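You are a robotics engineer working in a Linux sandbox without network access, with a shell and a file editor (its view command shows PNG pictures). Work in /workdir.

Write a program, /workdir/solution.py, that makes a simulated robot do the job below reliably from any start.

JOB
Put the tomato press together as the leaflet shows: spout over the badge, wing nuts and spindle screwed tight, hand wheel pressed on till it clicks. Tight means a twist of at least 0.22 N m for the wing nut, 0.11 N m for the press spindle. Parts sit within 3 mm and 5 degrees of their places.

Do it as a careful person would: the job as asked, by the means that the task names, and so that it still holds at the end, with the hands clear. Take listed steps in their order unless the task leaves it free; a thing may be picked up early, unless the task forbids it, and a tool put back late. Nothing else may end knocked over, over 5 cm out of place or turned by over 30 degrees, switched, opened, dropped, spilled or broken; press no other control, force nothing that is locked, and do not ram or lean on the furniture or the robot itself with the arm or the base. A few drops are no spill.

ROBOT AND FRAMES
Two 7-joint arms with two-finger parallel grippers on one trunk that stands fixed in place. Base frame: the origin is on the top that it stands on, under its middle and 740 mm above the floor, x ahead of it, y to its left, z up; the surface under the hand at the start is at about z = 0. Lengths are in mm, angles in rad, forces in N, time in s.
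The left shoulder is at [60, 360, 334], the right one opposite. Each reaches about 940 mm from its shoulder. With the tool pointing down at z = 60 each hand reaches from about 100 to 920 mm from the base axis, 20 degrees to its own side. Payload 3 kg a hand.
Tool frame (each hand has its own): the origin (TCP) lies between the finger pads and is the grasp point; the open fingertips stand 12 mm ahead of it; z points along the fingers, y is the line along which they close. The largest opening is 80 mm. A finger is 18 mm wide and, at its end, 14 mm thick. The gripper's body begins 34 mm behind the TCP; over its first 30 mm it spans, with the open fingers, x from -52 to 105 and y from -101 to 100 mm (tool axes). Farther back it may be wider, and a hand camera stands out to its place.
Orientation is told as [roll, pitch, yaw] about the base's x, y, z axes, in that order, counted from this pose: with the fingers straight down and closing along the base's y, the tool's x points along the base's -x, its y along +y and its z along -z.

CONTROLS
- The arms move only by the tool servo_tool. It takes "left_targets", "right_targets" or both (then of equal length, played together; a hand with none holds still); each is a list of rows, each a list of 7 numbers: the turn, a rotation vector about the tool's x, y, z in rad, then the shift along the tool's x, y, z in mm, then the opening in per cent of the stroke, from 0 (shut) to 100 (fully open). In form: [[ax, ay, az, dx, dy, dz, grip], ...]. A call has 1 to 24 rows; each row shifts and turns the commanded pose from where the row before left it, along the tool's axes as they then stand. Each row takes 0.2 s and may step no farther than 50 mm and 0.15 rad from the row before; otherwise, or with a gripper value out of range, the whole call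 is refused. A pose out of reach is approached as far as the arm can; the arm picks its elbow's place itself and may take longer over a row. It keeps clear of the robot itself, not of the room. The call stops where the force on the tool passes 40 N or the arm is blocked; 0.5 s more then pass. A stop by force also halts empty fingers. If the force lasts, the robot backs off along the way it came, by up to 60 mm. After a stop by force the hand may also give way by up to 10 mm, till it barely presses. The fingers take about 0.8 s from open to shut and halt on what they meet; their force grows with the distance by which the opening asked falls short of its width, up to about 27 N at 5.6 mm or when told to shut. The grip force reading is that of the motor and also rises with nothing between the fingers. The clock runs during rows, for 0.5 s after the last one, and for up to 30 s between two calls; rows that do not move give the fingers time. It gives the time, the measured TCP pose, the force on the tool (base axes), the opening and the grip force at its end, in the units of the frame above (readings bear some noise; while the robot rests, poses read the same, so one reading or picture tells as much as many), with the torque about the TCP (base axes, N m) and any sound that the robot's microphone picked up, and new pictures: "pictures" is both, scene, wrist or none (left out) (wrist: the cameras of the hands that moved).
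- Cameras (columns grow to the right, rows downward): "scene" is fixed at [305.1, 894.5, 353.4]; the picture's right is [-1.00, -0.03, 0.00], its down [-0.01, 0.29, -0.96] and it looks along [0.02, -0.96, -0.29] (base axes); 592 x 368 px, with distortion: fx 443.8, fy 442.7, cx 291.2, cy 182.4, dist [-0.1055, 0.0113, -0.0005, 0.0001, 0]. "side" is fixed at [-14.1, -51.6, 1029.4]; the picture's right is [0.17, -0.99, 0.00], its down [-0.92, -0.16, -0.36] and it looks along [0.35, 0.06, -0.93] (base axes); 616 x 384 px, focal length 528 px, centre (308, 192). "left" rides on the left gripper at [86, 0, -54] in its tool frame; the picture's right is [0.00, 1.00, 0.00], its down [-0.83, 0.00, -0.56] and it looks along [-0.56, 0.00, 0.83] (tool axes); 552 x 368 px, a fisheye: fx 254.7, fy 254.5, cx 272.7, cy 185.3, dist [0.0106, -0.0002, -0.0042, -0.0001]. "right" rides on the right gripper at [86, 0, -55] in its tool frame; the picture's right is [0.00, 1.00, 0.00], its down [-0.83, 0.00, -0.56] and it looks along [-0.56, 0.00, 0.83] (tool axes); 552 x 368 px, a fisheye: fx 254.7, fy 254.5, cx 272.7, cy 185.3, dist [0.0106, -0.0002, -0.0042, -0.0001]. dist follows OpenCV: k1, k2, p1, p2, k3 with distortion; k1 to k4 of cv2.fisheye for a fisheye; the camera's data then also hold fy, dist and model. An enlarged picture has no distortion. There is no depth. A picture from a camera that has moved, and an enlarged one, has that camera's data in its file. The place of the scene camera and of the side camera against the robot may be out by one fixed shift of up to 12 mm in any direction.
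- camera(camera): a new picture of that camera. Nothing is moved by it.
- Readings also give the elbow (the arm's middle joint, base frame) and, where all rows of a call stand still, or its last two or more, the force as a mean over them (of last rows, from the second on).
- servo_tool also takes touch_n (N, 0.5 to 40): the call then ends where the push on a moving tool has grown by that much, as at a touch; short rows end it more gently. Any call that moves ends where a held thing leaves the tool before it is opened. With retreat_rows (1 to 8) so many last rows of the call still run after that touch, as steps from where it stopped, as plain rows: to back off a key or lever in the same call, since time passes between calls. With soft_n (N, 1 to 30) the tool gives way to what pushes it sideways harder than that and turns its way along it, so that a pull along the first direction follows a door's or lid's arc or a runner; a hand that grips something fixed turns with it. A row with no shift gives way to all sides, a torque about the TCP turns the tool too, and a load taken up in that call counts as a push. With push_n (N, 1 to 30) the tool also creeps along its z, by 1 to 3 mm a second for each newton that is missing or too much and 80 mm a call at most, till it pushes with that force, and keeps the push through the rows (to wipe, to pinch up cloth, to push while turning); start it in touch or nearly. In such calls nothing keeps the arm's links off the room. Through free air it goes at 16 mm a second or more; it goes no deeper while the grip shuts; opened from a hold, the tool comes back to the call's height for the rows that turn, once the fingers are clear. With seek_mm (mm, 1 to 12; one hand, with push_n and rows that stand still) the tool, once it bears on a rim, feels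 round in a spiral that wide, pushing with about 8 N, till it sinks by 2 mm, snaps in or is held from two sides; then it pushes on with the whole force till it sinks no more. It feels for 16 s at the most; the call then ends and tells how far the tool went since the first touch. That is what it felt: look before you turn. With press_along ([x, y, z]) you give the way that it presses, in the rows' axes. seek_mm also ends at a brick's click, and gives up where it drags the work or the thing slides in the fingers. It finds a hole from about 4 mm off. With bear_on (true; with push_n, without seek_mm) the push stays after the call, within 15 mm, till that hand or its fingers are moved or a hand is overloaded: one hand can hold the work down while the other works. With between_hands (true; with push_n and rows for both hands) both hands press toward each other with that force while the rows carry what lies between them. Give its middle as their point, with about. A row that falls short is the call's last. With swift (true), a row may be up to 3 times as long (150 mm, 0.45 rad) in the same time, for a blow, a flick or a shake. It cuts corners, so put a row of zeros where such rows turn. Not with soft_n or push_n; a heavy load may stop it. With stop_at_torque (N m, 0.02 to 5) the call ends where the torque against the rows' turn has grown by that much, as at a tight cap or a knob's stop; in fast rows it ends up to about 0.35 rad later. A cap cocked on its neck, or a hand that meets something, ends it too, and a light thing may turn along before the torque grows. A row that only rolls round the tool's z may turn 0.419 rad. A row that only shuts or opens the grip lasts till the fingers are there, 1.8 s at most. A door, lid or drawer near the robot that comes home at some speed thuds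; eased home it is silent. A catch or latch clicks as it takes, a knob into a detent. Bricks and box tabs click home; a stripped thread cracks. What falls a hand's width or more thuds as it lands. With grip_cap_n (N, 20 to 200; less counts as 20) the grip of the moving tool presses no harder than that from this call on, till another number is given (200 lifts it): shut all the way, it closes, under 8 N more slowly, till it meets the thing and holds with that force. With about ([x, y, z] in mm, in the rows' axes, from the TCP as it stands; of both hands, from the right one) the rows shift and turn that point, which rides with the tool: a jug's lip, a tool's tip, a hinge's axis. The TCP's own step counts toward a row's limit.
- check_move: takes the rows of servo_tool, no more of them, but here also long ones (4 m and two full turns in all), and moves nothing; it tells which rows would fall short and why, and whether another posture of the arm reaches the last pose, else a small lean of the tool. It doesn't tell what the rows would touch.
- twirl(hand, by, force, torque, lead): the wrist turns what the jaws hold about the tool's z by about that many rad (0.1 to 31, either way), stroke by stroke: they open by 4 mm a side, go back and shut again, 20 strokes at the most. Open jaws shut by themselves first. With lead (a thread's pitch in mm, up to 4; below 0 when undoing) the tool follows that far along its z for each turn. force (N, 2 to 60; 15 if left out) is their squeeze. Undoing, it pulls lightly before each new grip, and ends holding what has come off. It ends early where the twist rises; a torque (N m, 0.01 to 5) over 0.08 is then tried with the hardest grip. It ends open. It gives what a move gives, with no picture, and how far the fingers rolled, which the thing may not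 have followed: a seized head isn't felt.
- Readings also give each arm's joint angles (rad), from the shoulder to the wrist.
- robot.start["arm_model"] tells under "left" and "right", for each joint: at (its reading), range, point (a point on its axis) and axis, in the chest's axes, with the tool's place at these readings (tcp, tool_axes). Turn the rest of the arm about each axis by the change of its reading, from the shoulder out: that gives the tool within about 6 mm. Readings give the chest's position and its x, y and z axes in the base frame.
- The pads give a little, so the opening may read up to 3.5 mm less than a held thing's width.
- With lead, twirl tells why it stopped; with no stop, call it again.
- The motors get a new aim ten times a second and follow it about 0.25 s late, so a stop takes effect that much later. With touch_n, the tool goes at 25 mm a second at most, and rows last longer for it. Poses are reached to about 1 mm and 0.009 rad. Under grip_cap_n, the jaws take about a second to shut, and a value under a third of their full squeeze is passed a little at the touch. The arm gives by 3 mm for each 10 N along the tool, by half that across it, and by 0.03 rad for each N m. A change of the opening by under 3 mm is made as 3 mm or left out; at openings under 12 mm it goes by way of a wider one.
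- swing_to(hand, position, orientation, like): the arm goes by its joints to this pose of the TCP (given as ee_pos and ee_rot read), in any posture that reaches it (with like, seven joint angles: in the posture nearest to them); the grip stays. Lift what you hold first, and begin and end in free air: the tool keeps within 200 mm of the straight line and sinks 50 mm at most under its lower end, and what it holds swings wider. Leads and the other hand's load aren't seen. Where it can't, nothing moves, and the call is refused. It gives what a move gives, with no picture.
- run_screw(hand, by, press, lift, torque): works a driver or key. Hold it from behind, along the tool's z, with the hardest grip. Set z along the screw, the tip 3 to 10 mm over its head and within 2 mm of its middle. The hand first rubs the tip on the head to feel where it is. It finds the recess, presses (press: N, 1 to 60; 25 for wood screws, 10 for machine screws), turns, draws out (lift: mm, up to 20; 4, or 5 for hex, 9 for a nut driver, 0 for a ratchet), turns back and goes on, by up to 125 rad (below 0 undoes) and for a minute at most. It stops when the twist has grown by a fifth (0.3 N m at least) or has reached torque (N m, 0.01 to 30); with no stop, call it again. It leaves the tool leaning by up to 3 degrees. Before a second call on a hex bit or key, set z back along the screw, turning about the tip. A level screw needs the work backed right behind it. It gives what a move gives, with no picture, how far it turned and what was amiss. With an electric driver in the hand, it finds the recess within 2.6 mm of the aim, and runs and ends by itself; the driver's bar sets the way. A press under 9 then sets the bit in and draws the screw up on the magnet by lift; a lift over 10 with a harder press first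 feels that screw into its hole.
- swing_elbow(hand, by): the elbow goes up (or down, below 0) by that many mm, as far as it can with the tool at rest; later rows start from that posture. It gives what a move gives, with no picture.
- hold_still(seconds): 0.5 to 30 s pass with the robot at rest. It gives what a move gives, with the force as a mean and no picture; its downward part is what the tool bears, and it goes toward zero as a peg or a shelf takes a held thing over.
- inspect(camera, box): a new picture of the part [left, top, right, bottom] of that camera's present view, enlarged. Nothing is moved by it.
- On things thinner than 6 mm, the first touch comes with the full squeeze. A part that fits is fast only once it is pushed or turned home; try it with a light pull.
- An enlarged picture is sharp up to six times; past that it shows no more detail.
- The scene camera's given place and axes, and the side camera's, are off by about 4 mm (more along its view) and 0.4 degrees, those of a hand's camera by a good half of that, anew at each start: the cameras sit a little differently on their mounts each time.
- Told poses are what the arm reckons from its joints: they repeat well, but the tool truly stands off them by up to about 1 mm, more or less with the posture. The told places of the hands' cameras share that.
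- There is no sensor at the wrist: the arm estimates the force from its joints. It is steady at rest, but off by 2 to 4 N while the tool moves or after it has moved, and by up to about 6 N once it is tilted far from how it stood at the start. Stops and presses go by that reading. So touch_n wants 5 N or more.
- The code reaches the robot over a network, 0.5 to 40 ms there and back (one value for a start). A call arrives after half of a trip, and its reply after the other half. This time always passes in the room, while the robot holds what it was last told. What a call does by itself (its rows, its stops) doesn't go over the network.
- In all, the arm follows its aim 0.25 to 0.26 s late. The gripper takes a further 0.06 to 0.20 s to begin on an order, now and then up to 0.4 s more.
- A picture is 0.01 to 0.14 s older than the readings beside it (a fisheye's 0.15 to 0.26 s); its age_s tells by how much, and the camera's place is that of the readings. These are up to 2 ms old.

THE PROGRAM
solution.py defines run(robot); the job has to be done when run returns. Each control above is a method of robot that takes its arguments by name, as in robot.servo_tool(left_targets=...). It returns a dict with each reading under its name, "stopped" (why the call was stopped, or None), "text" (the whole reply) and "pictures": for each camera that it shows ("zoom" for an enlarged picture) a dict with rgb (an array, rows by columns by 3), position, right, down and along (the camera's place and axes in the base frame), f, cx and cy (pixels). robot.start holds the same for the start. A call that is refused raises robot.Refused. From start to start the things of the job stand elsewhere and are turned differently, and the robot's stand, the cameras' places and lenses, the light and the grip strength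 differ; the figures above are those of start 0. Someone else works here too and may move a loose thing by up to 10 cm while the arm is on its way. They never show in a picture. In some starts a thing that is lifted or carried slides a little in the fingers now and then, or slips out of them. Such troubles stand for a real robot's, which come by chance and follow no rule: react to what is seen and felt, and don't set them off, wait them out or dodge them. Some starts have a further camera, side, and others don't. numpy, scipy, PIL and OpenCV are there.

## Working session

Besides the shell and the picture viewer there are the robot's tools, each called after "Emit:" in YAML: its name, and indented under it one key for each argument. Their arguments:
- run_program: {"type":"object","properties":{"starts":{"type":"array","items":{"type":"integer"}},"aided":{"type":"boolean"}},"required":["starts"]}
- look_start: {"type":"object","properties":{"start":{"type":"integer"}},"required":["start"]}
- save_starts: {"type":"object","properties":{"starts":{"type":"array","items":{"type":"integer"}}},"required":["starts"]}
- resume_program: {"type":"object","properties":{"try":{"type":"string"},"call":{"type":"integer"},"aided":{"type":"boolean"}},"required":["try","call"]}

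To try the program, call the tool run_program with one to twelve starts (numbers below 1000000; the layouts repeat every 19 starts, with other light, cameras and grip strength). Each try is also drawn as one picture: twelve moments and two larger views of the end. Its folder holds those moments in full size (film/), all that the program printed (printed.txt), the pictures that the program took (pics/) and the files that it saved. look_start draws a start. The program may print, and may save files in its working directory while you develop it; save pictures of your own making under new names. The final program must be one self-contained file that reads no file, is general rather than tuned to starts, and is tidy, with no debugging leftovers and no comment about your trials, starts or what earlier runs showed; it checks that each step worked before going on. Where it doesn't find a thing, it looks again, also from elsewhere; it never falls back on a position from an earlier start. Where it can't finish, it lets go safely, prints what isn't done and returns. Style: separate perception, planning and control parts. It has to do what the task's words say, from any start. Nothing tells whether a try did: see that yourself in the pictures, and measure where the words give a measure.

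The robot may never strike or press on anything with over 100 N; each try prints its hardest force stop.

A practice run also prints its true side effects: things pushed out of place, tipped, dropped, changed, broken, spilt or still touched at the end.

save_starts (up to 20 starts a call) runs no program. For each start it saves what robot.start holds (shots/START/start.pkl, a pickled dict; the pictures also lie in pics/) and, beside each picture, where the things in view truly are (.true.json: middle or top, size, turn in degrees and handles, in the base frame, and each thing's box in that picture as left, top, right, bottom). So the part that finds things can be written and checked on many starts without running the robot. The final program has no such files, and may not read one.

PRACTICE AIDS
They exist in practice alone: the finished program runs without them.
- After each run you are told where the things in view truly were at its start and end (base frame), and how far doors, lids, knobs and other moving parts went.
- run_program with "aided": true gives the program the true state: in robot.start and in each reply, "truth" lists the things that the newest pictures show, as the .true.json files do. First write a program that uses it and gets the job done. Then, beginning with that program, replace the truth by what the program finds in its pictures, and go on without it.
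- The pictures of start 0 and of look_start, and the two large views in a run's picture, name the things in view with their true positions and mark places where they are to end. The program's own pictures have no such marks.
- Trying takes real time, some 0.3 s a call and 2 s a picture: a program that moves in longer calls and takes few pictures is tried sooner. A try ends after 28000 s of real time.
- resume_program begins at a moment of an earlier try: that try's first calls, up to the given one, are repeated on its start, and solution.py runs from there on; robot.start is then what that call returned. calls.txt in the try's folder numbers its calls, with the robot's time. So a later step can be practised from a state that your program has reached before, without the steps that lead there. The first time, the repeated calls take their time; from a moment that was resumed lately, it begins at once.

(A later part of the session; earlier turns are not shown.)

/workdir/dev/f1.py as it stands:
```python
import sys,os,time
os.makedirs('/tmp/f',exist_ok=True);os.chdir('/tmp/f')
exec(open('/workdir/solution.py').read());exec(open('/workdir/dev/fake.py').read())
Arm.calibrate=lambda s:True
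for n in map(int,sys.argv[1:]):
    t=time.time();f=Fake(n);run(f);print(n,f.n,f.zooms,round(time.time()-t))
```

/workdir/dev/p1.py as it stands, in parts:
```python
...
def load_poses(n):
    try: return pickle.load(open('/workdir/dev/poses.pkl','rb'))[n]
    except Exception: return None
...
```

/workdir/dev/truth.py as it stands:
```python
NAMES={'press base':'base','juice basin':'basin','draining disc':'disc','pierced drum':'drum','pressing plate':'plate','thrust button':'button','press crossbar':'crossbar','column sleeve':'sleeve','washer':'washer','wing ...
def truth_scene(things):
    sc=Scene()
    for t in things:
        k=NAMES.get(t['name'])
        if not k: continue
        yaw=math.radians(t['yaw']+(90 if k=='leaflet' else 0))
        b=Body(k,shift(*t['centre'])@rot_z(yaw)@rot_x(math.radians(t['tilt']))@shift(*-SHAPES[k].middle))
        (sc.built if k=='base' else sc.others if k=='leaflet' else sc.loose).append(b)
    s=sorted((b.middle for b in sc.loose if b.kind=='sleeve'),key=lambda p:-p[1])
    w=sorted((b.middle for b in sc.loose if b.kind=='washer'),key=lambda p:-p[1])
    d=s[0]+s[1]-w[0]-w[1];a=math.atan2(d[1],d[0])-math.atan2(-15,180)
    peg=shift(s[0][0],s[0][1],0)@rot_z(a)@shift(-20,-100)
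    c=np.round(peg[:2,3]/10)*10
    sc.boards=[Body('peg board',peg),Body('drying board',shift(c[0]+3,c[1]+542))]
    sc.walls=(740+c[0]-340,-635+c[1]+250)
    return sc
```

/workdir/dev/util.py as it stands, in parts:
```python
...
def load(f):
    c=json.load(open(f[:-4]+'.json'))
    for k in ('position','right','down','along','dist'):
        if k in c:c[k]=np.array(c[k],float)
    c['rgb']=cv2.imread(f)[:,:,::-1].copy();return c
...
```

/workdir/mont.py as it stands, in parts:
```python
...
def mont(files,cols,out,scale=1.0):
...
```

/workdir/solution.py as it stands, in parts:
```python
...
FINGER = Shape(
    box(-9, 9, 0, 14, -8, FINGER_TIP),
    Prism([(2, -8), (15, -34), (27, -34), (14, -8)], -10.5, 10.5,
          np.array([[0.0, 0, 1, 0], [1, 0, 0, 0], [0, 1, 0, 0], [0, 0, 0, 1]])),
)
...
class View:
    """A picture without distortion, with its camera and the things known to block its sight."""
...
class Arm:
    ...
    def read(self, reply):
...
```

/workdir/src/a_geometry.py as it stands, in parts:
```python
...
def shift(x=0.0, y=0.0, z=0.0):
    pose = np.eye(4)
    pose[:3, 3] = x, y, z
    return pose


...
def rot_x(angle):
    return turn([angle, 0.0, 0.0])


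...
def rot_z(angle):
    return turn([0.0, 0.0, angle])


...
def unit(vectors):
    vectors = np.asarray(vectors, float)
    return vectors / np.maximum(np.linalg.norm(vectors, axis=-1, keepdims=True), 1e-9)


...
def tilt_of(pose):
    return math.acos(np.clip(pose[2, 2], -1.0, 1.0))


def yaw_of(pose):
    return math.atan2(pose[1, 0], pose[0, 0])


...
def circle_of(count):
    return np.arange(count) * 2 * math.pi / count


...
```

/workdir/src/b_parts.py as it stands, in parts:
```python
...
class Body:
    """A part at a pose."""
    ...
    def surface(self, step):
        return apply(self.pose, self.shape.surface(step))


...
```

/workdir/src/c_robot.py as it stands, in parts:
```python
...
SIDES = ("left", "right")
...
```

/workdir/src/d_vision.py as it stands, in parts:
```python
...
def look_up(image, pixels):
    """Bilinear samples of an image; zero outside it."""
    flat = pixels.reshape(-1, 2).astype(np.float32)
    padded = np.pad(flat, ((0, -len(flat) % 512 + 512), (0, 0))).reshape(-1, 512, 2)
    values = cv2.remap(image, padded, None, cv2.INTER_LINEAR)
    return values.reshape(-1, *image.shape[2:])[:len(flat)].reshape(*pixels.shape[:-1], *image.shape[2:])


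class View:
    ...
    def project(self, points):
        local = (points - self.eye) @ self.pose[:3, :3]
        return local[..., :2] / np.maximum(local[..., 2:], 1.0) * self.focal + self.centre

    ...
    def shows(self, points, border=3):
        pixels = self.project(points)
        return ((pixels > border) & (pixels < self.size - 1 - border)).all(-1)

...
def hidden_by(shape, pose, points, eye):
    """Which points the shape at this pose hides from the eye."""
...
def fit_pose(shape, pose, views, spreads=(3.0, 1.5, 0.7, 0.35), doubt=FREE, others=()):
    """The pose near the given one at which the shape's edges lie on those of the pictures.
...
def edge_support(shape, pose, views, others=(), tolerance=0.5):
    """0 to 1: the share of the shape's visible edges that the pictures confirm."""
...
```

Emit:
run_program:
  starts: [21,28,32,35,25,33,30,36,26,23]
  aided: true

```text
start 21: the program ran to its end; ended at 59 s after 56 calls; force stops 0; side effects: none; picture: runs/020_start21/film.png
truly, at the start (base frame, mm): press base middle [217.0, -16.0, 78.0], turned -6.0 degrees; juice basin middle [429.0, 303.0, 21.0], turned -88.0 degrees; draining disc middle [255.0, 338.0, 19.0], turned -74.0 degrees; pierced drum middle [447.0, 152.0, 40.0], turned -9.0 degrees; pressing plate middle [268.0, 216.0, 40.0], turned -91.0 degrees; thrust button middle [271.0, -323.0, 15.0], turned 40.0 degrees; press crossbar middle [422.0, -227.0, 20.0], turned 83.0 degrees; column sleeve middle [360.0, -150.0, 63.0], turned -90.0 degrees; washer middle [270.0, -145.0, 18.0], turned -90.0 degrees; column sleeve middle [360.0, -205.0, 63.0], turned -90.0 degrees; washer middle [270.0, -195.0, 18.0], turned -90.0 degrees; wing nut middle [346.0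, -298.0, 16.0], turned 167.0 degrees; wing nut middle [217.0, -311.0, 10.0], turned 79.0 degrees; press spindle middle [438.0, -383.0, 20.0], turned -176.0 degrees; hand wheel middle [368.0, -396.0, 18.0], turned 77.0 degrees; press leaflet middle [630.0, 26.0, 133.0], turned -89.0 degrees
truly, at the end (base frame, mm): press base middle [217.0, -16.0, 78.0], turned -6.0 degrees; juice basin middle [429.0, 303.0, 21.0], turned -88.0 degrees; draining disc middle [255.0, 338.0, 19.0], turned -74.0 degrees; pierced drum middle [447.0, 152.0, 40.0], turned -9.0 degrees; pressing plate middle [268.0, 216.0, 40.0], turned -91.0 degrees; thrust button middle [271.0, -323.0, 15.0], turned 40.0 degrees; press crossbar middle [422.0, -227.0, 20.0], turned 83.0 degrees; column sleeve middle [360.0, -150.0, 63.0], turned -90.0 degrees; washer middle [270.0, -145.0, 18.0], turned -90.0 degrees; column sleeve middle [360.0, -205.0, 63.0], turned -90.0 degrees; washer middle [270.0, -195.0, 18.0], turned -90.0 degrees; wing nut middle [346.0, -298.0, 16.0], turned 167.0 degrees; wing nut middle [217.0, -311.0, 10.0], turned 79.0 degrees; press spindle middle [438.0, -383.0, 20.0], turned -176.0 degrees; hand wheel middle [368.0, -396.0, 18.0], turned 77.0 degrees; white peg board middle [340.0, -250.0, 21.0], turned -90.0 degrees

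start 28: the program ran to its end; ended at 60 s after 56 calls; force stops 0; side effects: none; picture: runs/020_start28/film.png
truly, at the start (base frame, mm): press base middle [326.0, -50.0, 78.0], turned 3.0 degrees; juice basin middle [440.0, 295.0, 21.0], turned -26.0 degrees; draining disc middle [257.0, 315.0, 19.0], turned -90.0 degrees; pierced drum middle [440.0, 112.0, 41.0], turned -60.0 degrees; pressing plate middle [270.0, 160.0, 40.0], turned -90.0 degrees; thrust button middle [243.0, -392.0, 15.0], turned -4.0 degrees; press crossbar middle [430.0, -300.0, 20.0], turned -90.0 degrees; column sleeve middle [360.0, -200.0, 63.0], turned -90.0 degrees; washer middle [270.0, -195.0, 18.0], turned -90.0 degrees; column sleeve middle [360.0, -255.0, 63.0], turned -90.0 degrees; washer middle [270.0, -245.0, 18.0], turned -90.0 degrees; wing nut middle [244.0, -314.0, 16.0], turned -79.0 degrees; wing nut middle [288.0, -359.0, 16.0], turned -87.0 degrees; press spindle middle [416.0, -429.0, 20.0], turned -151.0 degrees; hand wheel middle [339.0, -450.0, 18.0], turned 28.0 degrees; press leaflet middle [615.0, -35.0, 133.0], turned -90.0 degrees
truly, at the end (base frame, mm): press base middle [326.0, -50.0, 78.0], turned 3.0 degrees; juice basin middle [440.0, 295.0, 21.0], turned -26.0 degrees; draining disc middle [257.0, 315.0, 19.0], turned -90.0 degrees; pierced drum middle [440.0, 112.0, 41.0], turned -60.0 degrees; pressing plate middle [270.0, 160.0, 40.0], turned -90.0 degrees; thrust button middle [243.0, -392.0, 15.0], turned -4.0 degrees; press crossbar middle [430.0, -300.0, 20.0], turned -90.0 degrees; column sleeve middle [360.0, -200.0, 63.0], turned -90.0 degrees; washer middle [270.0, -195.0, 18.0], turned -90.0 degrees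; column sleeve middle [360.0, -255.0, 63.0], turned -90.0 degrees; washer middle [270.0, -245.0, 18.0], turned -90.0 degrees; wing nut middle [244.0, -314.0, 16.0], turned -79.0 degrees; wing nut middle [288.0, -359.0, 16.0], turned -87.0 degrees; press spindle middle [416.0, -429.0, 20.0], turned -151.0 degrees; hand wheel middle [339.0, -450.0, 18.0], turned 28.0 degrees; white peg board middle [340.0, -300.0, 21.0], turned -90.0 degrees

start 32: the program ran to its end; ended at 58 s after 56 calls; force stops 0; side effects: none; picture: runs/020_start32/film.png
truly, at the start (base frame, mm): press base middle [303.0, 21.0, 78.0], turned 161.0 degrees; juice basin middle [410.0, 362.0, 21.0], turned 79.0 degrees; draining disc middle [207.0, 365.0, 19.0], turned -90.0 degrees; pierced drum middle [384.0, 222.0, 41.0], turned 8.0 degrees; pressing plate middle [220.0, 210.0, 40.0], turned -90.0 degrees; thrust button middle [173.0, -188.0, 15.0], turned 25.0 degrees; press crossbar middle [418.0, -212.0, 18.0], turned -90.0 degrees; column sleeve middle [310.0, -150.0, 63.0], turned -90.0 degrees; washer middle [220.0, -145.0, 18.0], turned -90.0 degrees; column sleeve middle [310.0, -205.0, 63.0], turned -90.0 degrees; washer middle [220.0, -195.0, 18.0], turned -90.0 degrees; wing nut middle [185.0, -251.0, 16.0], turned 23.0 degrees; wing nut middle [238.0, -237.0, 16.0], turned 54.0 degrees; press spindle middle [367.0, -432.0, 12.0], turned 82.0 degrees; hand wheel middle [210.0, -341.0, 22.0], turned 103.0 degrees; press leaflet middle [556.0, -85.0, 133.0], turned -91.0 degrees
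truly, at the end (base frame, mm): press base middle [303.0, 21.0, 78.0], turned 161.0 degrees; juice basin middle [410.0, 362.0, 21.0], turned 79.0 degrees; draining disc middle [207.0, 365.0, 19.0], turned -90.0 degrees; pierced drum middle [384.0, 222.0, 41.0], turned 8.0 degrees; pressing plate middle [220.0, 210.0, 40.0], turned -90.0 degrees; thrust button middle [173.0, -188.0, 15.0], turned 25.0 degrees; press crossbar middle [418.0, -212.0, 18.0], turned -90.0 degrees; column sleeve middle [310.0, -150.0, 63.0], turned -90.0 degrees; washer middle [220.0, -145.0, 18.0], turned -90.0 degrees; column sleeve middle [310.0, -205.0, 63.0], turned -90.0 degrees; washer middle [220.0, -195.0, 18.0], turned -90.0 degrees; wing nut middle [185.0, -251.0, 16.0], turned 23.0 degrees; wing nut middle [238.0, -237.0, 16.0], turned 54.0 degrees; press spindle middle [367.0, -432.0, 12.0], turned 82.0 degrees; hand wheel middle [210.0, -341.0, 22.0], turned 103.0 degrees; white peg board middle [290.0, -250.0, 21.0], turned -90.0 degrees

start 35: the program ran to its end; ended at 59 s after 56 calls; force stops 0; side effects: none; picture: runs/020_start35/film.png
truly, at the start (base frame, mm): press base middle [218.0, 72.0, 78.0], turned -17.0 degrees; juice basin middle [475.0, 410.0, 21.0], turned 111.0 degrees; draining disc middle [257.0, 415.0, 19.0], turned -90.0 degrees; pierced drum middle [423.0, 199.0, 41.0], turned -35.0 degrees; pressing plate middle [270.0, 260.0, 40.0], turned -90.0 degrees; thrust button middle [211.0, -139.0, 11.0], turned -69.0 degrees; press crossbar middle [469.0, -298.0, 18.0], turned 92.0 degrees; column sleeve middle [360.0, -100.0, 63.0], turned -90.0 degrees; washer middle [270.0, -95.0, 18.0], turned -90.0 degrees;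 column sleeve middle [360.0, -155.0, 63.0], turned -90.0 degrees; washer middle [270.0, -145.0, 18.0], turned -90.0 degrees; wing nut middle [236.0, -215.0, 16.0], turned 110.0 degrees; wing nut middle [223.0, -59.0, 8.0], turned 173.0 degrees; press spindle middle [293.0, -192.0, 20.0], turned -64.0 degrees; hand wheel middle [346.0, -313.0, 22.0], turned -19.0 degrees; press leaflet middle [620.0, 40.0, 133.0], turned -92.0 degrees
truly, at the end (base frame, mm): press base middle [218.0, 72.0, 78.0], turned -17.0 degrees; juice basin middle [475.0, 410.0, 21.0], turned 111.0 degrees; draining disc middle [257.0, 415.0, 19.0], turned -90.0 degrees; pierced drum middle [423.0, 199.0, 41.0], turned -35.0 degrees; pressing plate middle [270.0, 260.0, 40.0], turned -90.0 degrees; thrust button middle [211.0, -139.0, 11.0], turned -69.0 degrees; press crossbar middle [469.0, -298.0, 18.0], turned 92.0 degrees; column sleeve middle [360.0, -100.0, 63.0], turned -90.0 degrees; washer middle [270.0, -95.0, 18.0], turned -90.0 degrees; column sleeve middle [360.0, -155.0, 63.0], turned -90.0 degrees; washer middle [270.0, -145.0, 18.0], turned -90.0 degrees; wing nut middle [236.0, -215.0, 16.0], turned 110.0 degrees; wing nut middle [223.0, -59.0, 8.0], turned 173.0 degrees; press spindle middle [293.0, -192.0, 20.0], turned -64.0 degrees; hand wheel middle [346.0, -313.0, 22.0], turned -19.0 degrees; white peg board middle [340.0, -200.0, 21.0], turned -90.0 degrees

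start 25: the program ran to its end; ended at 59 s after 56 calls; force stops 0; side effects: none; picture: runs/020_start25/film.png
truly, at the start (base frame, mm): press base middle [281.0, -49.0, 78.0], turned -88.0 degrees; juice basin middle [401.0, 310.0, 21.0], turned -90.0 degrees; draining disc middle [257.0, 315.0, 19.0], turned -90.0 degrees; pierced drum middle [442.0, 127.0, 41.0], turned -164.0 degrees; pressing plate middle [281.0, 157.0, 40.0], turned -123.0 degrees; thrust button middle [238.0, -399.0, 15.0], turned -177.0 degrees; press crossbar middle [430.0, -300.0, 20.0], turned -90.0 degrees; column sleeve middle [360.0, -200.0, 63.0], turned -90.0 degrees; washer middle [270.0, -195.0, 18.0], turned -90.0 degrees; column sleeve middle [360.0, -255.0, 63.0], turned -90.0 degrees; washer middle [270.0, -245.0, 18.0], turned -90.0 degrees; wing nut middle [437.0, -434.0, 9.0], turned 164.0 degrees; wing nut middle [231.0, -347.0, 16.0], turned 35.0 degrees; press spindle middle [232.0, -301.0, 20.0], turned -18.0 degrees; hand wheel middle [369.0, -445.0, 17.0], turned 86.0 degrees; press leaflet middle [629.0, -15.0, 133.0], turned -89.0 degrees
truly, at the end (base frame, mm): press base middle [281.0, -49.0, 78.0], turned -88.0 degrees; juice basin middle [401.0, 310.0, 21.0], turned -90.0 degrees; draining disc middle [257.0, 315.0, 19.0], turned -90.0 degrees; pierced drum middle [442.0, 127.0, 41.0], turned -164.0 degrees; pressing plate middle [281.0, 157.0, 40.0], turned -123.0 degrees; thrust button middle [238.0, -399.0, 15.0], turned -177.0 degrees; press crossbar middle [430.0, -300.0, 20.0], turned -90.0 degrees; column sleeve middle [360.0, -200.0, 63.0], turned -90.0 degrees; washer middle [270.0, -195.0, 18.0], turned -90.0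 degrees; column sleeve middle [360.0, -255.0, 63.0], turned -90.0 degrees; washer middle [270.0, -245.0, 18.0], turned -90.0 degrees; wing nut middle [437.0, -434.0, 9.0], turned 164.0 degrees; wing nut middle [231.0, -347.0, 16.0], turned 35.0 degrees; press spindle middle [232.0, -301.0, 20.0], turned -18.0 degrees; hand wheel middle [369.0, -445.0, 17.0], turned 86.0 degrees; white peg board middle [340.0, -300.0, 21.0], turned -90.0 degrees

start 33: the program ran to its end; ended at 60 s after 56 calls; force stops 0; side effects: none; picture: runs/020_start33/film.png
truly, at the start (base frame, mm): press base middle [228.0, 75.0, 78.0], turned -6.0 degrees; juice basin middle [401.0, 410.0, 21.0], turned -90.0 degrees; draining disc middle [257.0, 415.0, 19.0], turned -90.0 degrees; pierced drum middle [397.0, 254.0, 41.0], turned -107.0 degrees; pressing plate middle [270.0, 260.0, 40.0], turned -90.0 degrees; thrust button middle [262.0, -291.0, 15.0], turned -47.0 degrees; press crossbar middle [430.0, -200.0, 20.0], turned -90.0 degrees; column sleeve middle [360.0, -100.0, 63.0], turned -90.0 degrees; washer middle [270.0, -95.0, 18.0], turned -90.0 degrees; column sleeve middle [360.0, -155.0, 63.0], turned -90.0 degrees; washer middle [270.0, -145.0, 18.0], turned -90.0 degrees; wing nut middle [455.0, -57.0, 7.0], turned 160.0 degrees; wing nut middle [209.0, -248.0, 8.0], turned -158.0 degrees; press spindle middle [223.0, -177.0, 20.0], turned -172.0 degrees; hand wheel middle [367.0, -290.0, 22.0], turned -84.0 degrees; press leaflet middle [620.0, 135.0, 133.0], turned -90.0 degrees
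truly, at the end (base frame, mm): press base middle [228.0, 75.0, 78.0], turned -6.0 degrees; juice basin middle [401.0, 410.0, 21.0], turned -90.0 degrees; draining disc middle [257.0, 415.0, 19.0], turned -90.0 degrees; pierced drum middle [397.0, 254.0, 41.0], turned -107.0 degrees; pressing plate middle [270.0, 260.0, 40.0], turned -90.0 degrees; thrust button middle [262.0, -291.0, 15.0], turned -47.0 degrees; press crossbar middle [430.0, -200.0, 20.0], turned -90.0 degrees; column sleeve middle [360.0, -100.0, 63.0], turned -90.0 degrees; washer middle [270.0, -95.0, 18.0], turned -90.0 degrees; column sleeve middle [360.0, -155.0, 63.0], turned -90.0 degrees; washer middle [270.0, -145.0, 18.0], turned -90.0 degrees; wing nut middle [455.0, -57.0, 7.0], turned 160.0 degrees; wing nut middle [209.0, -248.0, 8.0], turned -158.0 degrees; press spindle middle [223.0, -177.0, 20.0], turned -172.0 degrees; hand wheel middle [367.0, -290.0, 22.0], turned -84.0 degrees; white peg board middle [340.0, -200.0, 21.0], turned -90.0 degrees

start 30: the program ran to its end; ended at 60 s after 56 calls; force stops 0; side effects: none; picture: runs/020_start30/film.png
truly, at the start (base frame, mm): press base middle [199.0, 115.0, 78.0], turned 94.0 degrees; juice basin middle [351.0, 450.0, 21.0], turned 85.0 degrees; draining disc middle [207.0, 465.0, 19.0], turned -90.0 degrees; pierced drum middle [374.0, 321.0, 41.0], turned -93.0 degrees; pressing plate middle [209.0, 295.0, 40.0], turned 121.0 degrees; thrust button middle [176.0, -209.0, 15.0], turned 118.0 degrees; press crossbar middle [380.0, -150.0, 20.0], turned -90.0 degrees; column sleeve middle [310.0, -50.0, 63.0], turned -90.0 degrees; washer middle [220.0, -45.0, 18.0], turned -90.0 degrees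; column sleeve middle [310.0, -105.0, 63.0], turned -90.0 degrees; washer middle [220.0, -95.0, 18.0], turned -90.0 degrees; wing nut middle [176.0, -133.0, 16.0], turned 101.0 degrees; wing nut middle [221.0, -163.0, 16.0], turned 120.0 degrees; press spindle middle [277.0, -192.0, 20.0], turned -129.0 degrees; hand wheel middle [296.0, -300.0, 18.0], turned -46.0 degrees; press leaflet middle [566.0, 152.0, 133.0], turned -92.0 degrees
truly, at the end (base frame, mm): press base middle [199.0, 115.0, 78.0], turned 94.0 degrees; juice basin middle [351.0, 450.0, 21.0], turned 85.0 degrees; draining disc middle [207.0, 465.0, 19.0], turned -90.0 degrees; pierced drum middle [374.0, 321.0, 41.0], turned -93.0 degrees; pressing plate middle [209.0, 295.0, 40.0], turned 121.0 degrees; thrust button middle [176.0, -209.0, 15.0], turned 118.0 degrees; press crossbar middle [380.0, -150.0, 20.0], turned -90.0 degrees; column sleeve middle [310.0, -50.0, 63.0], turned -90.0 degrees; washer middle [220.0, -45.0, 18.0], turned -90.0 degrees; column sleeve middle [310.0, -105.0, 63.0], turned -90.0 degrees; washer middle [220.0, -95.0, 18.0], turned -90.0 degrees; wing nut middle [176.0, -133.0, 16.0], turned 101.0 degrees; wing nut middle [221.0, -163.0, 16.0], turned 120.0 degrees; press spindle middle [277.0, -192.0, 20.0], turned -129.0 degrees; hand wheel middle [296.0, -300.0, 18.0], turned -46.0 degrees

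start 36: the program ran to its end; ended at 59 s after 56 calls; force stops 0; side effects: none; picture: runs/020_start36/film.png
truly, at the start (base frame, mm): press base middle [327.0, 112.0, 78.0], turned 88.0 degrees; juice basin middle [452.0, 459.0, 21.0], turned 81.0 degrees; draining disc middle [257.0, 465.0, 19.0], turned -90.0 degrees; pierced drum middle [415.0, 305.0, 41.0], turned -90.0 degrees; pressing plate middle [270.0, 310.0, 40.0], turned -90.0 degrees; thrust button middle [251.0, -245.0, 15.0], turned -97.0 degrees; press crossbar middle [423.0, -160.0, 20.0], turned -97.0 degrees; column sleeve middle [366.0, -52.0, 63.0], turned -97.0 degrees; washer middle [277.0, -37.0, 18.0], turned -97.0 degrees; column sleeve middle [359.0, -107.0, 63.0], turned -97.0 degrees; washer middle [271.0, -86.0, 18.0], turned -97.0 degrees; wing nut middle [293.0, -162.0, 16.0], turned 172.0 degrees; wing nut middle [352.0, -15.0, 9.0], turned -3.0 degrees; press spindle middle [369.0, -147.0, 20.0], turned 136.0 degrees; hand wheel middle [309.0, -246.0, 22.0], turned 169.0 degrees; press leaflet middle [607.0, 126.0, 133.0], turned -88.0 degrees
truly, at the end (base frame, mm): press base middle [327.0, 112.0, 78.0], turned 88.0 degrees; juice basin middle [452.0, 459.0, 21.0], turned 81.0 degrees; draining disc middle [257.0, 465.0, 19.0], turned -90.0 degrees; pierced drum middle [415.0, 305.0, 41.0], turned -90.0 degrees; pressing plate middle [270.0, 310.0, 40.0], turned -90.0 degrees; thrust button middle [251.0, -245.0, 15.0], turned -97.0 degrees; press crossbar middle [423.0, -160.0, 20.0], turned -97.0 degrees; column sleeve middle [366.0, -52.0, 63.0], turned -97.0 degrees; washer middle [277.0, -37.0, 18.0], turned -97.0 degrees; column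 sleeve middle [359.0, -107.0, 63.0], turned -97.0 degrees; washer middle [271.0, -86.0, 18.0], turned -97.0 degrees; wing nut middle [293.0, -162.0, 16.0], turned 172.0 degrees; wing nut middle [352.0, -15.0, 9.0], turned -3.0 degrees; press spindle middle [369.0, -147.0, 20.0], turned 136.0 degrees; hand wheel middle [309.0, -246.0, 22.0], turned 169.0 degrees; white peg board middle [334.0, -149.0, 21.0], turned -97.0 degrees

start 26: the program ran to its end; ended at 58 s after 56 calls; force stops 0; side effects: none; picture: runs/020_start26/film.png
truly, at the start (base frame, mm): press base middle [283.0, 59.0, 78.0], turned -88.0 degrees; juice basin middle [484.0, 405.0, 21.0], turned 106.0 degrees; draining disc middle [301.0, 434.0, 19.0], turned -63.0 degrees; pierced drum middle [436.0, 207.0, 41.0], turned 59.0 degrees; pressing plate middle [282.0, 279.0, 40.0], turned -72.0 degrees; thrust button middle [249.0, -325.0, 15.0], turned -126.0 degrees; press crossbar middle [441.0, -321.0, 20.0], turned -101.0 degrees; column sleeve middle [360.0, -100.0, 63.0], turned -90.0 degrees; washer middle [270.0, -95.0, 18.0], turned -90.0 degrees; column sleeve middle [360.0, -155.0, 63.0], turned -90.0 degrees; washer middle [270.0, -145.0, 18.0], turned -90.0 degrees; wing nut middle [315.0, -149.0, 16.0], turned -75.0 degrees; wing nut middle [418.0, -138.0, 16.0], turned 116.0 degrees; press spindle middle [246.0, -246.0, 20.0], turned -41.0 degrees; hand wheel middle [332.0, -346.0, 14.0], turned -73.0 degrees; press leaflet middle [623.0, 26.0, 133.0], turned -91.0 degrees
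truly, at the end (base frame, mm): press base middle [283.0, 59.0, 78.0], turned -88.0 degrees; juice basin middle [484.0, 405.0, 21.0], turned 106.0 degrees; draining disc middle [301.0, 434.0, 19.0], turned -63.0 degrees; pierced drum middle [436.0, 207.0, 41.0], turned 59.0 degrees; pressing plate middle [282.0, 279.0, 40.0], turned -72.0 degrees; thrust button middle [249.0, -325.0, 15.0], turned -126.0 degrees; press crossbar middle [441.0, -321.0, 20.0], turned -101.0 degrees; column sleeve middle [360.0, -100.0, 63.0], turned -90.0 degrees; washer middle [270.0, -95.0, 18.0], turned -90.0 degrees; column sleeve middle [360.0, -155.0, 63.0], turned -90.0 degrees; washer middle [270.0, -145.0, 18.0], turned -90.0 degrees; wing nut middle [315.0, -149.0, 16.0], turned -75.0 degrees; wing nut middle [418.0, -138.0, 16.0], turned 116.0 degrees; press spindle middle [246.0, -246.0, 20.0], turned -41.0 degrees; hand wheel middle [332.0, -346.0, 14.0], turned -73.0 degrees; white peg board middle [340.0, -200.0, 21.0], turned -90.0 degrees

start 23: the program ran to its end; ended at 59 s after 56 calls; force stops 0; side effects: none; picture: runs/020_start23/film.png
truly, at the start (base frame, mm): press base middle [297.0, 57.0, 78.0], turned -95.0 degrees; juice basin middle [401.0, 410.0, 21.0], turned -90.0 degrees; draining disc middle [257.0, 415.0, 19.0], turned -90.0 degrees; pierced drum middle [415.0, 255.0, 41.0], turned -90.0 degrees; pressing plate middle [270.0, 260.0, 40.0], turned -90.0 degrees; thrust button middle [205.0, -130.0, 12.0], turned 98.0 degrees; press crossbar middle [430.0, -200.0, 20.0], turned -90.0 degrees; column sleeve middle [360.0, -100.0, 63.0], turned -90.0 degrees; washer middle [270.0, -95.0, 18.0], turned -90.0 degrees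; column sleeve middle [360.0, -155.0, 63.0], turned -90.0 degrees; washer middle [270.0, -145.0, 18.0], turned -90.0 degrees; wing nut middle [226.0, -172.0, 16.0], turned 0.0 degrees; wing nut middle [310.0, -250.0, 16.0], turned -136.0 degrees; press spindle middle [232.0, -210.0, 20.0], turned -165.0 degrees; hand wheel middle [337.0, -328.0, 22.0], turned -112.0 degrees; press leaflet middle [614.0, 76.0, 133.0], turned -95.0 degrees
truly, at the end (base frame, mm): press base middle [297.0, 57.0, 78.0], turned -95.0 degrees; juice basin middle [401.0, 410.0, 21.0], turned -90.0 degrees; draining disc middle [257.0, 415.0, 19.0], turned -90.0 degrees; pierced drum middle [415.0, 255.0, 41.0], turned -90.0 degrees; pressing plate middle [270.0, 260.0, 40.0], turned -90.0 degrees; thrust button middle [205.0, -130.0, 12.0], turned 98.0 degrees; press crossbar middle [430.0, -200.0, 20.0], turned -90.0 degrees; column sleeve middle [360.0, -100.0, 63.0], turned -90.0 degrees; washer middle [270.0, -95.0, 18.0], turned -90.0 degrees; column sleeve middle [360.0, -155.0, 63.0], turned -90.0 degrees; washer middle [270.0, -145.0, 18.0], turned -90.0 degrees; wing nut middle [226.0, -172.0, 16.0], turned 0.0 degrees; wing nut middle [310.0, -250.0, 16.0], turned -136.0 degrees; press spindle middle [232.0, -210.0, 20.0], turned -165.0 degrees; hand wheel middle [337.0, -328.0, 22.0], turned -112.0 degrees; white peg board middle [340.0, -200.0, 21.0], turned -90.0 degrees
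```

```bash
cd /workdir && cat > dev/sv.py <<'EOF'
exec(open('/workdir/dev/vis.py').read());exec(open('/workdir/dev/truth.py').read())
def note(*a): pass
def survey_of(n):
    V,T=pickle.load(open(glob.glob(f'/workdir/runs/*_start{n}/survey.pkl')[-1],'rb'));out=[]
    for v in V:
        w=View(v[0],v[1],v[2],v[3],[(FINGER,v[4]),(FINGER,v[5])]);w.side,w.room=v[6:];out.append(w)
    return out,T
STARTS=[int(f.split('start')[1].split('/')[0]) for f in sorted(glob.glob('/workdir/runs/*/survey.pkl'))]
EOF
python3 - <<'EOF'
exec(open('/workdir/dev/sv.py').read())
V,T=survey_of(32);print([(v.rgb.shape,round(v.focal)) for v in V])
mont.mont([cv2.resize(v.rgb[:,:,::-1],None,fx=.55,fy=.55,interpolation=cv2.INTER_AREA) for v in V],5,'v/a.png')
mont.mont([cv2.resize(survey_of(n)[0][k].rgb[:,:,::-1],None,fx=.5,fy=.5,interpolation=cv2.INTER_AREA) for k in (9,) for n in STARTS],5,'v/b.png')
EOF
```

```text
[((552, 552, 3), 442), ((552, 552, 3), 444), ((552, 552, 3), 442), ((552, 552, 3), 444), ((552, 552, 3), 442), ((552, 552, 3), 444), ((552, 552, 3), 262), ((552, 552, 3), 442), ((552, 552, 3), 444), ((552, 552, 3), 442), ((552, 552, 3), 444), ((552, 552, 3), 442), ((552, 552, 3), 444), ((552, 552, 3), 262)]
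```

View /workdir/v/a.png

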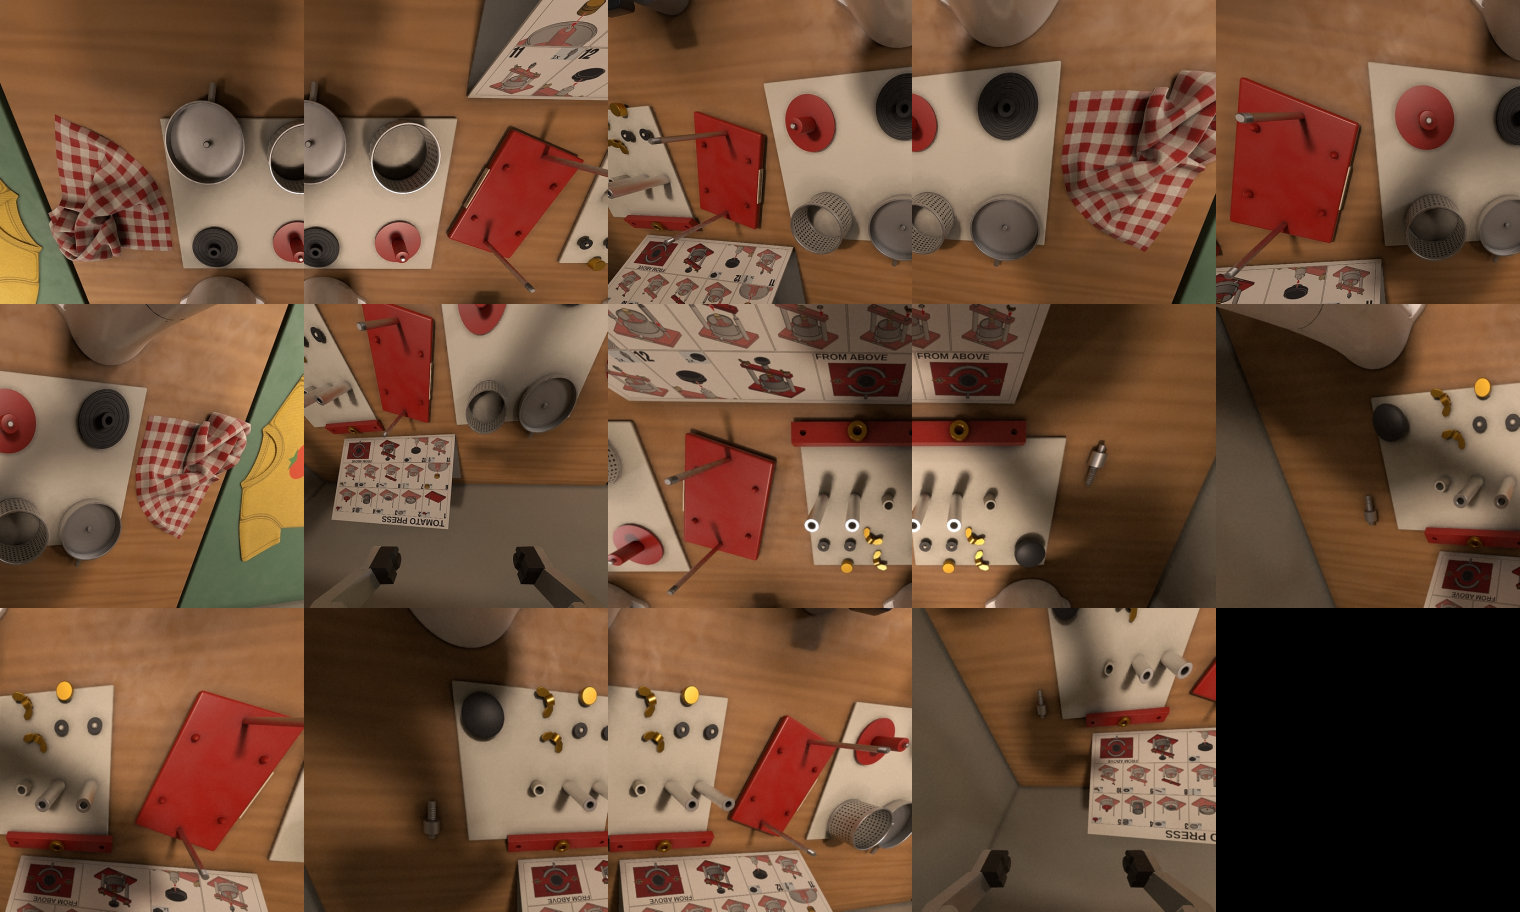

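View /workdir/v/b.png

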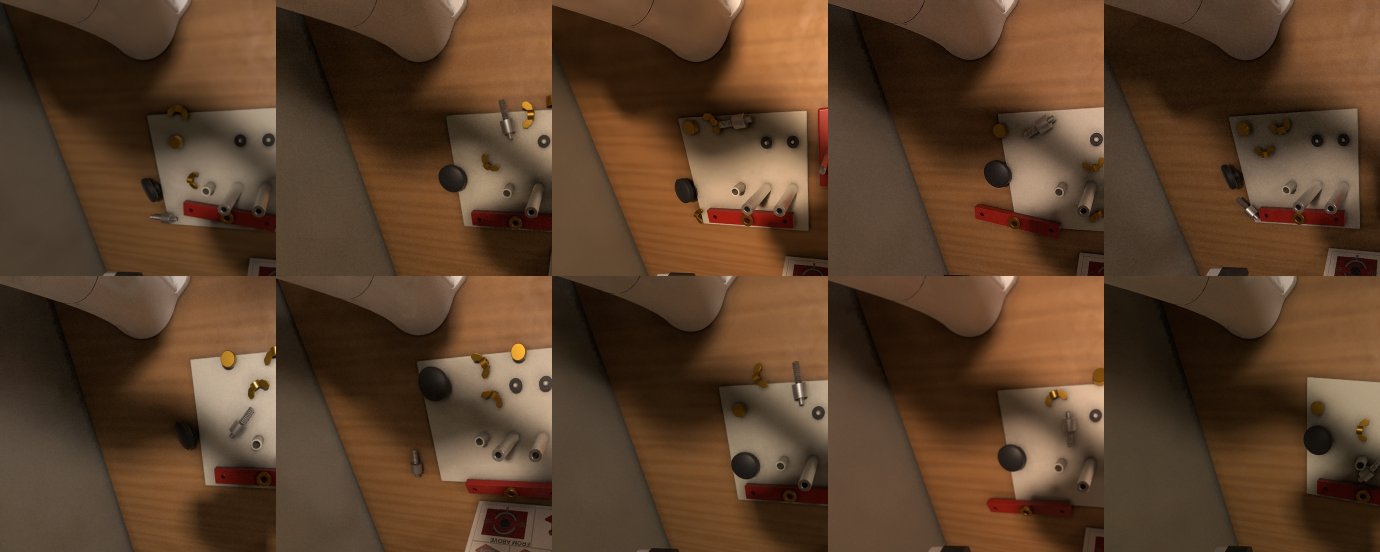

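```bash
cd /workdir && cat > dev/s1.py <<'EOF'
exec(open('/workdir/dev/sv.py').read())
POSES={};col={}
for n in STARTS:
    V,T=survey_of(n);V=[v for v in V if not v.room];sc=truth_scene(T);out=[]
    for b in sc.built+sc.loose+sc.boards:
        W=[v for v in V if v.shows(b.middle,10)];t=tilt_of(b.pose);best=None;mid=b.middle
        if t>.05:
            yaw=yaw_of(b.pose)
            c=[shift(*mid)@rot_z(a)@rot_x(t)@rot_z(r)@shift(*-b.shape.middle) for a in circle_of(16) for r in ((0,) if b.kind!='nut' else (-.3,0,.3))] if b.kind!='crossbar' else [shift(*mid)@rot_z(yaw)@rot_x(s*t)@shift(*-b.shape.middle) for s in (1,-1)]
            c.sort(key=lambda p:-edge_support(b.shape,p,W,tolerance=1.));c=c[:4]
        else: c=[b.pose]
        for p in c:
            p=fit_pose(b.shape,p,W,(2,1,.6) if 'board' not in b.kind else (10,5,2,1),doubt=(.2,.2,.3,1,1,1) if t>.05 else (1e-4,1e-4,.1,9,9,1));s=edge_support(b.shape,p,W)
            if best is None or s>best[0]: best=(s,p)
        b.pose=best[1];out.append('%s %.2f'%(b.kind[:4],best[0]))
    print(n,' '.join(out))
    POSES[n]=([(b.kind,b.pose) for b in sc.built+sc.loose+sc.boards+sc.others],sc.walls)
pickle.dump(POSES,open('dev/poses.pkl','wb'))
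EOF
time python3 dev/s1.py
cat > dev/s2.py <<'EOF'
exec(open('/workdir/dev/sv.py').read())
POSES=pickle.load(open('dev/poses.pkl','rb'));C={}
for n in STARTS:
    V,T=survey_of(n);B=[Body(*p) for p in POSES[n][0]]
    for side in SIDES:
        W=[v for v in V if v.side==side and not v.room]
        g=np.stack(np.meshgrid(np.arange(100,520,10),np.arange(-500,560,10),[0]),-1).reshape(-1,3)
        def lc(v,P):
            c=np.log(look_up(v.smooth,v.project(P))+4);return np.c_[c[:,0]-c[:,1],c[:,1]-c[:,2],c[:,1]]
        allc=np.concatenate([lc(v,g[v.shows(g)]) for v in W]);
        h=np.histogram2d(allc[:,0],allc[:,1],bins=[np.arange(0.3,1,.02),np.arange(0,1,.02)])
        ref=np.median(allc[allc[:,0]>np.percentile(allc[:,0],45)],axis=0)
        C.setdefault('ref',[]).append(ref[None])
        for v in W:
            for b in B:
                if b.kind=='leaflet' or not v.shows(b.middle): continue
                P=b.surface(3. if b.shape.reach<70 else 10.);P=P[v.shows(P)]
                for o in B:
                    if o.kind!='leaflet': P=P[~hidden_by(o.shape,o.pose,P,v.eye)]
                P=P[hidden_by(b.shape,b.pose,P+unit(P-v.eye)*30,v.eye)|('board' in b.kind)]
                if len(P): C.setdefault(b.kind,[]).append(lc(v,P)-ref)
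            w=g[v.shows(g)&((g[:,0]<150)|(g[:,1]<-470))&(g[:,1]<250)]
            if len(w): C.setdefault('wood',[]).append(lc(v,w)-ref)
im=[]
for k,c in C.items():
    c=np.concatenate(c);print('%-12s'%k,*[np.percentile(c[:,i],[5,25,50,75,95]).round(2) for i in range(3)])
EOF
python3 dev/s2.py
```

```text
21 base 0.73 basi 0.64 disc 0.45 drum 0.70 plat 0.76 butt 0.75 cros 0.71 slee 0.62 wash 0.73 slee 0.61 wash 0.73 nut 0.58 nut 0.61 spin 0.53 whee 0.62 peg  0.64 dryi 0.69
23 base 0.72 basi 0.71 disc 0.63 drum 0.75 plat 0.82 butt 0.57 cros 0.76 slee 0.65 wash 0.72 slee 0.72 wash 0.75 nut 0.65 nut 0.65 spin 0.62 whee 0.71 peg  0.65 dryi 0.75
25 base 0.72 basi 0.71 disc 0.61 drum 0.76 plat 0.78 butt 0.69 cros 0.76 slee 0.72 wash 0.77 slee 0.68 wash 0.77 nut 0.62 nut 0.64 spin 0.69 whee 0.74 peg  0.66 dryi 0.78
26 base 0.76 basi 0.72 disc 0.58 drum 0.79 plat 0.82 butt 0.76 cros 0.76 slee 0.66 wash 0.77 slee 0.73 wash 0.78 nut 0.56 nut 0.65 spin 0.64 whee 0.70 peg  0.61 dryi 0.70
28 base 0.65 basi 0.70 disc 0.61 drum 0.75 plat 0.79 butt 0.64 cros 0.72 slee 0.63 wash 0.75 slee 0.62 wash 0.77 nut 0.61 nut 0.56 spin 0.54 whee 0.57 peg  0.63 dryi 0.65
30 base 0.75 basi 0.71 disc 0.66 drum 0.73 plat 0.80 butt 0.78 cros 0.79 slee 0.70 wash 0.76 slee 0.68 wash 0.74 nut 0.66 nut 0.68 spin 0.63 whee 0.62 peg  0.70 dryi 0.79
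32 base 0.72 basi 0.68 disc 0.63 drum 0.75 plat 0.80 butt 0.77 cros 0.75 slee 0.69 wash 0.76 slee 0.70 wash 0.77 nut 0.68 nut 0.67 spin 0.59 whee 0.66 peg  0.46 dryi 0.65
33 base 0.73 basi 0.68 disc 0.61 drum 0.72 plat 0.80 butt 0.77 cros 0.77 slee 0.68 wash 0.73 slee 0.71 wash 0.75 nut 0.59 nut 0.54 spin 0.65 whee 0.74 peg  0.64 dryi 0.72
35 base 0.74 basi 0.71 disc 0.56 drum 0.78 plat 0.81 butt 0.64 cros 0.65 slee 0.63 wash 0.72 slee 0.64 wash 0.73 nut 0.65 nut 0.57 spin 0.51 whee 0.73 peg  0.59 dryi 0.70
36 base 0.72 basi 0.68 disc 0.55 drum 0.71 plat 0.80 butt 0.75 cros 0.76 slee 0.69 wash 0.74 slee 0.72 wash 0.69 nut 0.68 nut 0.53 spin 0.61 whee 0.75 peg  0.72 dryi 0.69
ref          [0.39 0.4  0.42 0.43 0.48] [0.43 0.46 0.49 0.51 0.57] [4.07 4.18 4.37 4.51 4.6 ]
basin        [-0.3  -0.27 -0.26 -0.24 -0.17] [-0.37 -0.33 -0.29 -0.26 -0.16] [-0.77 -0.31 -0.03  0.2   0.48]
disc         [-0.3  -0.28 -0.27 -0.26 -0.23] [-0.39 -0.36 -0.34 -0.33 -0.27] [-1.31 -0.92 -0.67 -0.46 -0.21]
plate        [-0.11  0.26  0.71  0.9   1.2 ] [-0.37 -0.31 -0.24 -0.19 -0.05] [-1.75 -1.05 -0.67 -0.18  0.52]
drying board [-0.29 -0.28 -0.27 -0.25 -0.16] [-0.35 -0.3  -0.28 -0.26 -0.17] [-0.44  0.16  0.51  0.67  0.87]
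wood         [-0.11 -0.05 -0.03  0.    0.12] [-0.22 -0.08 -0.02  0.06  0.27] [-1.05 -0.09  0.23  0.43  0.58]
base         [-0.05  0.58  0.79  0.92  1.09] [-0.36 -0.29 -0.22 -0.14  0.02] [-1.2  -0.78 -0.53 -0.28  0.22]
drum         [-0.28 -0.26 -0.25 -0.19 -0.01] [-0.34 -0.3  -0.27 -0.23  0.01] [-0.68 -0.23  0.05  0.26  0.5 ]
washer       [-0.3  -0.29 -0.28 -0.26 -0.22] [-0.42 -0.39 -0.36 -0.31 -0.25] [-1.07 -0.57 -0.18  0.13  0.41]
crossbar     [0.04 0.36 0.73 1.02 1.15] [-0.36 -0.23 -0.16 -0.06  0.68] [-1.94 -1.39 -0.89 -0.58 -0.04]
sleeve       [-0.29 -0.27 -0.26 -0.22 -0.07] [-0.37 -0.33 -0.31 -0.27 -0.18] [-0.24  0.16  0.44  0.64  0.81]
nut          [-0.27 -0.11 -0.03  0.02  0.11] [-0.13  0.25  0.55  0.81  1.14] [-0.74 -0.32 -0.03  0.35  1.  ]
spindle      [-0.33 -0.28 -0.25 -0.22 -0.1 ] [-0.44 -0.36 -0.32 -0.28 -0.14] [-0.54 -0.13  0.13  0.36  0.82]
peg board    [-0.29 -0.29 -0.27 -0.24 -0.14] [-0.37 -0.34 -0.31 -0.27 -0.16] [-0.48  0.26  0.63  0.84  0.98]
button       [-0.21 -0.09 -0.04  0.02  0.11] [-0.15  0.22  0.55  0.8   1.16] [-0.78 -0.31  0.03  0.49  0.98]
wheel        [-0.3  -0.28 -0.25 -0.19 -0.07] [-0.43 -0.39 -0.34 -0.26 -0.1 ] [-1.53 -1.08 -0.83 -0.56 -0.02]
real	0m50.340s
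user	0m49.939s
sys	0m0.245s
```

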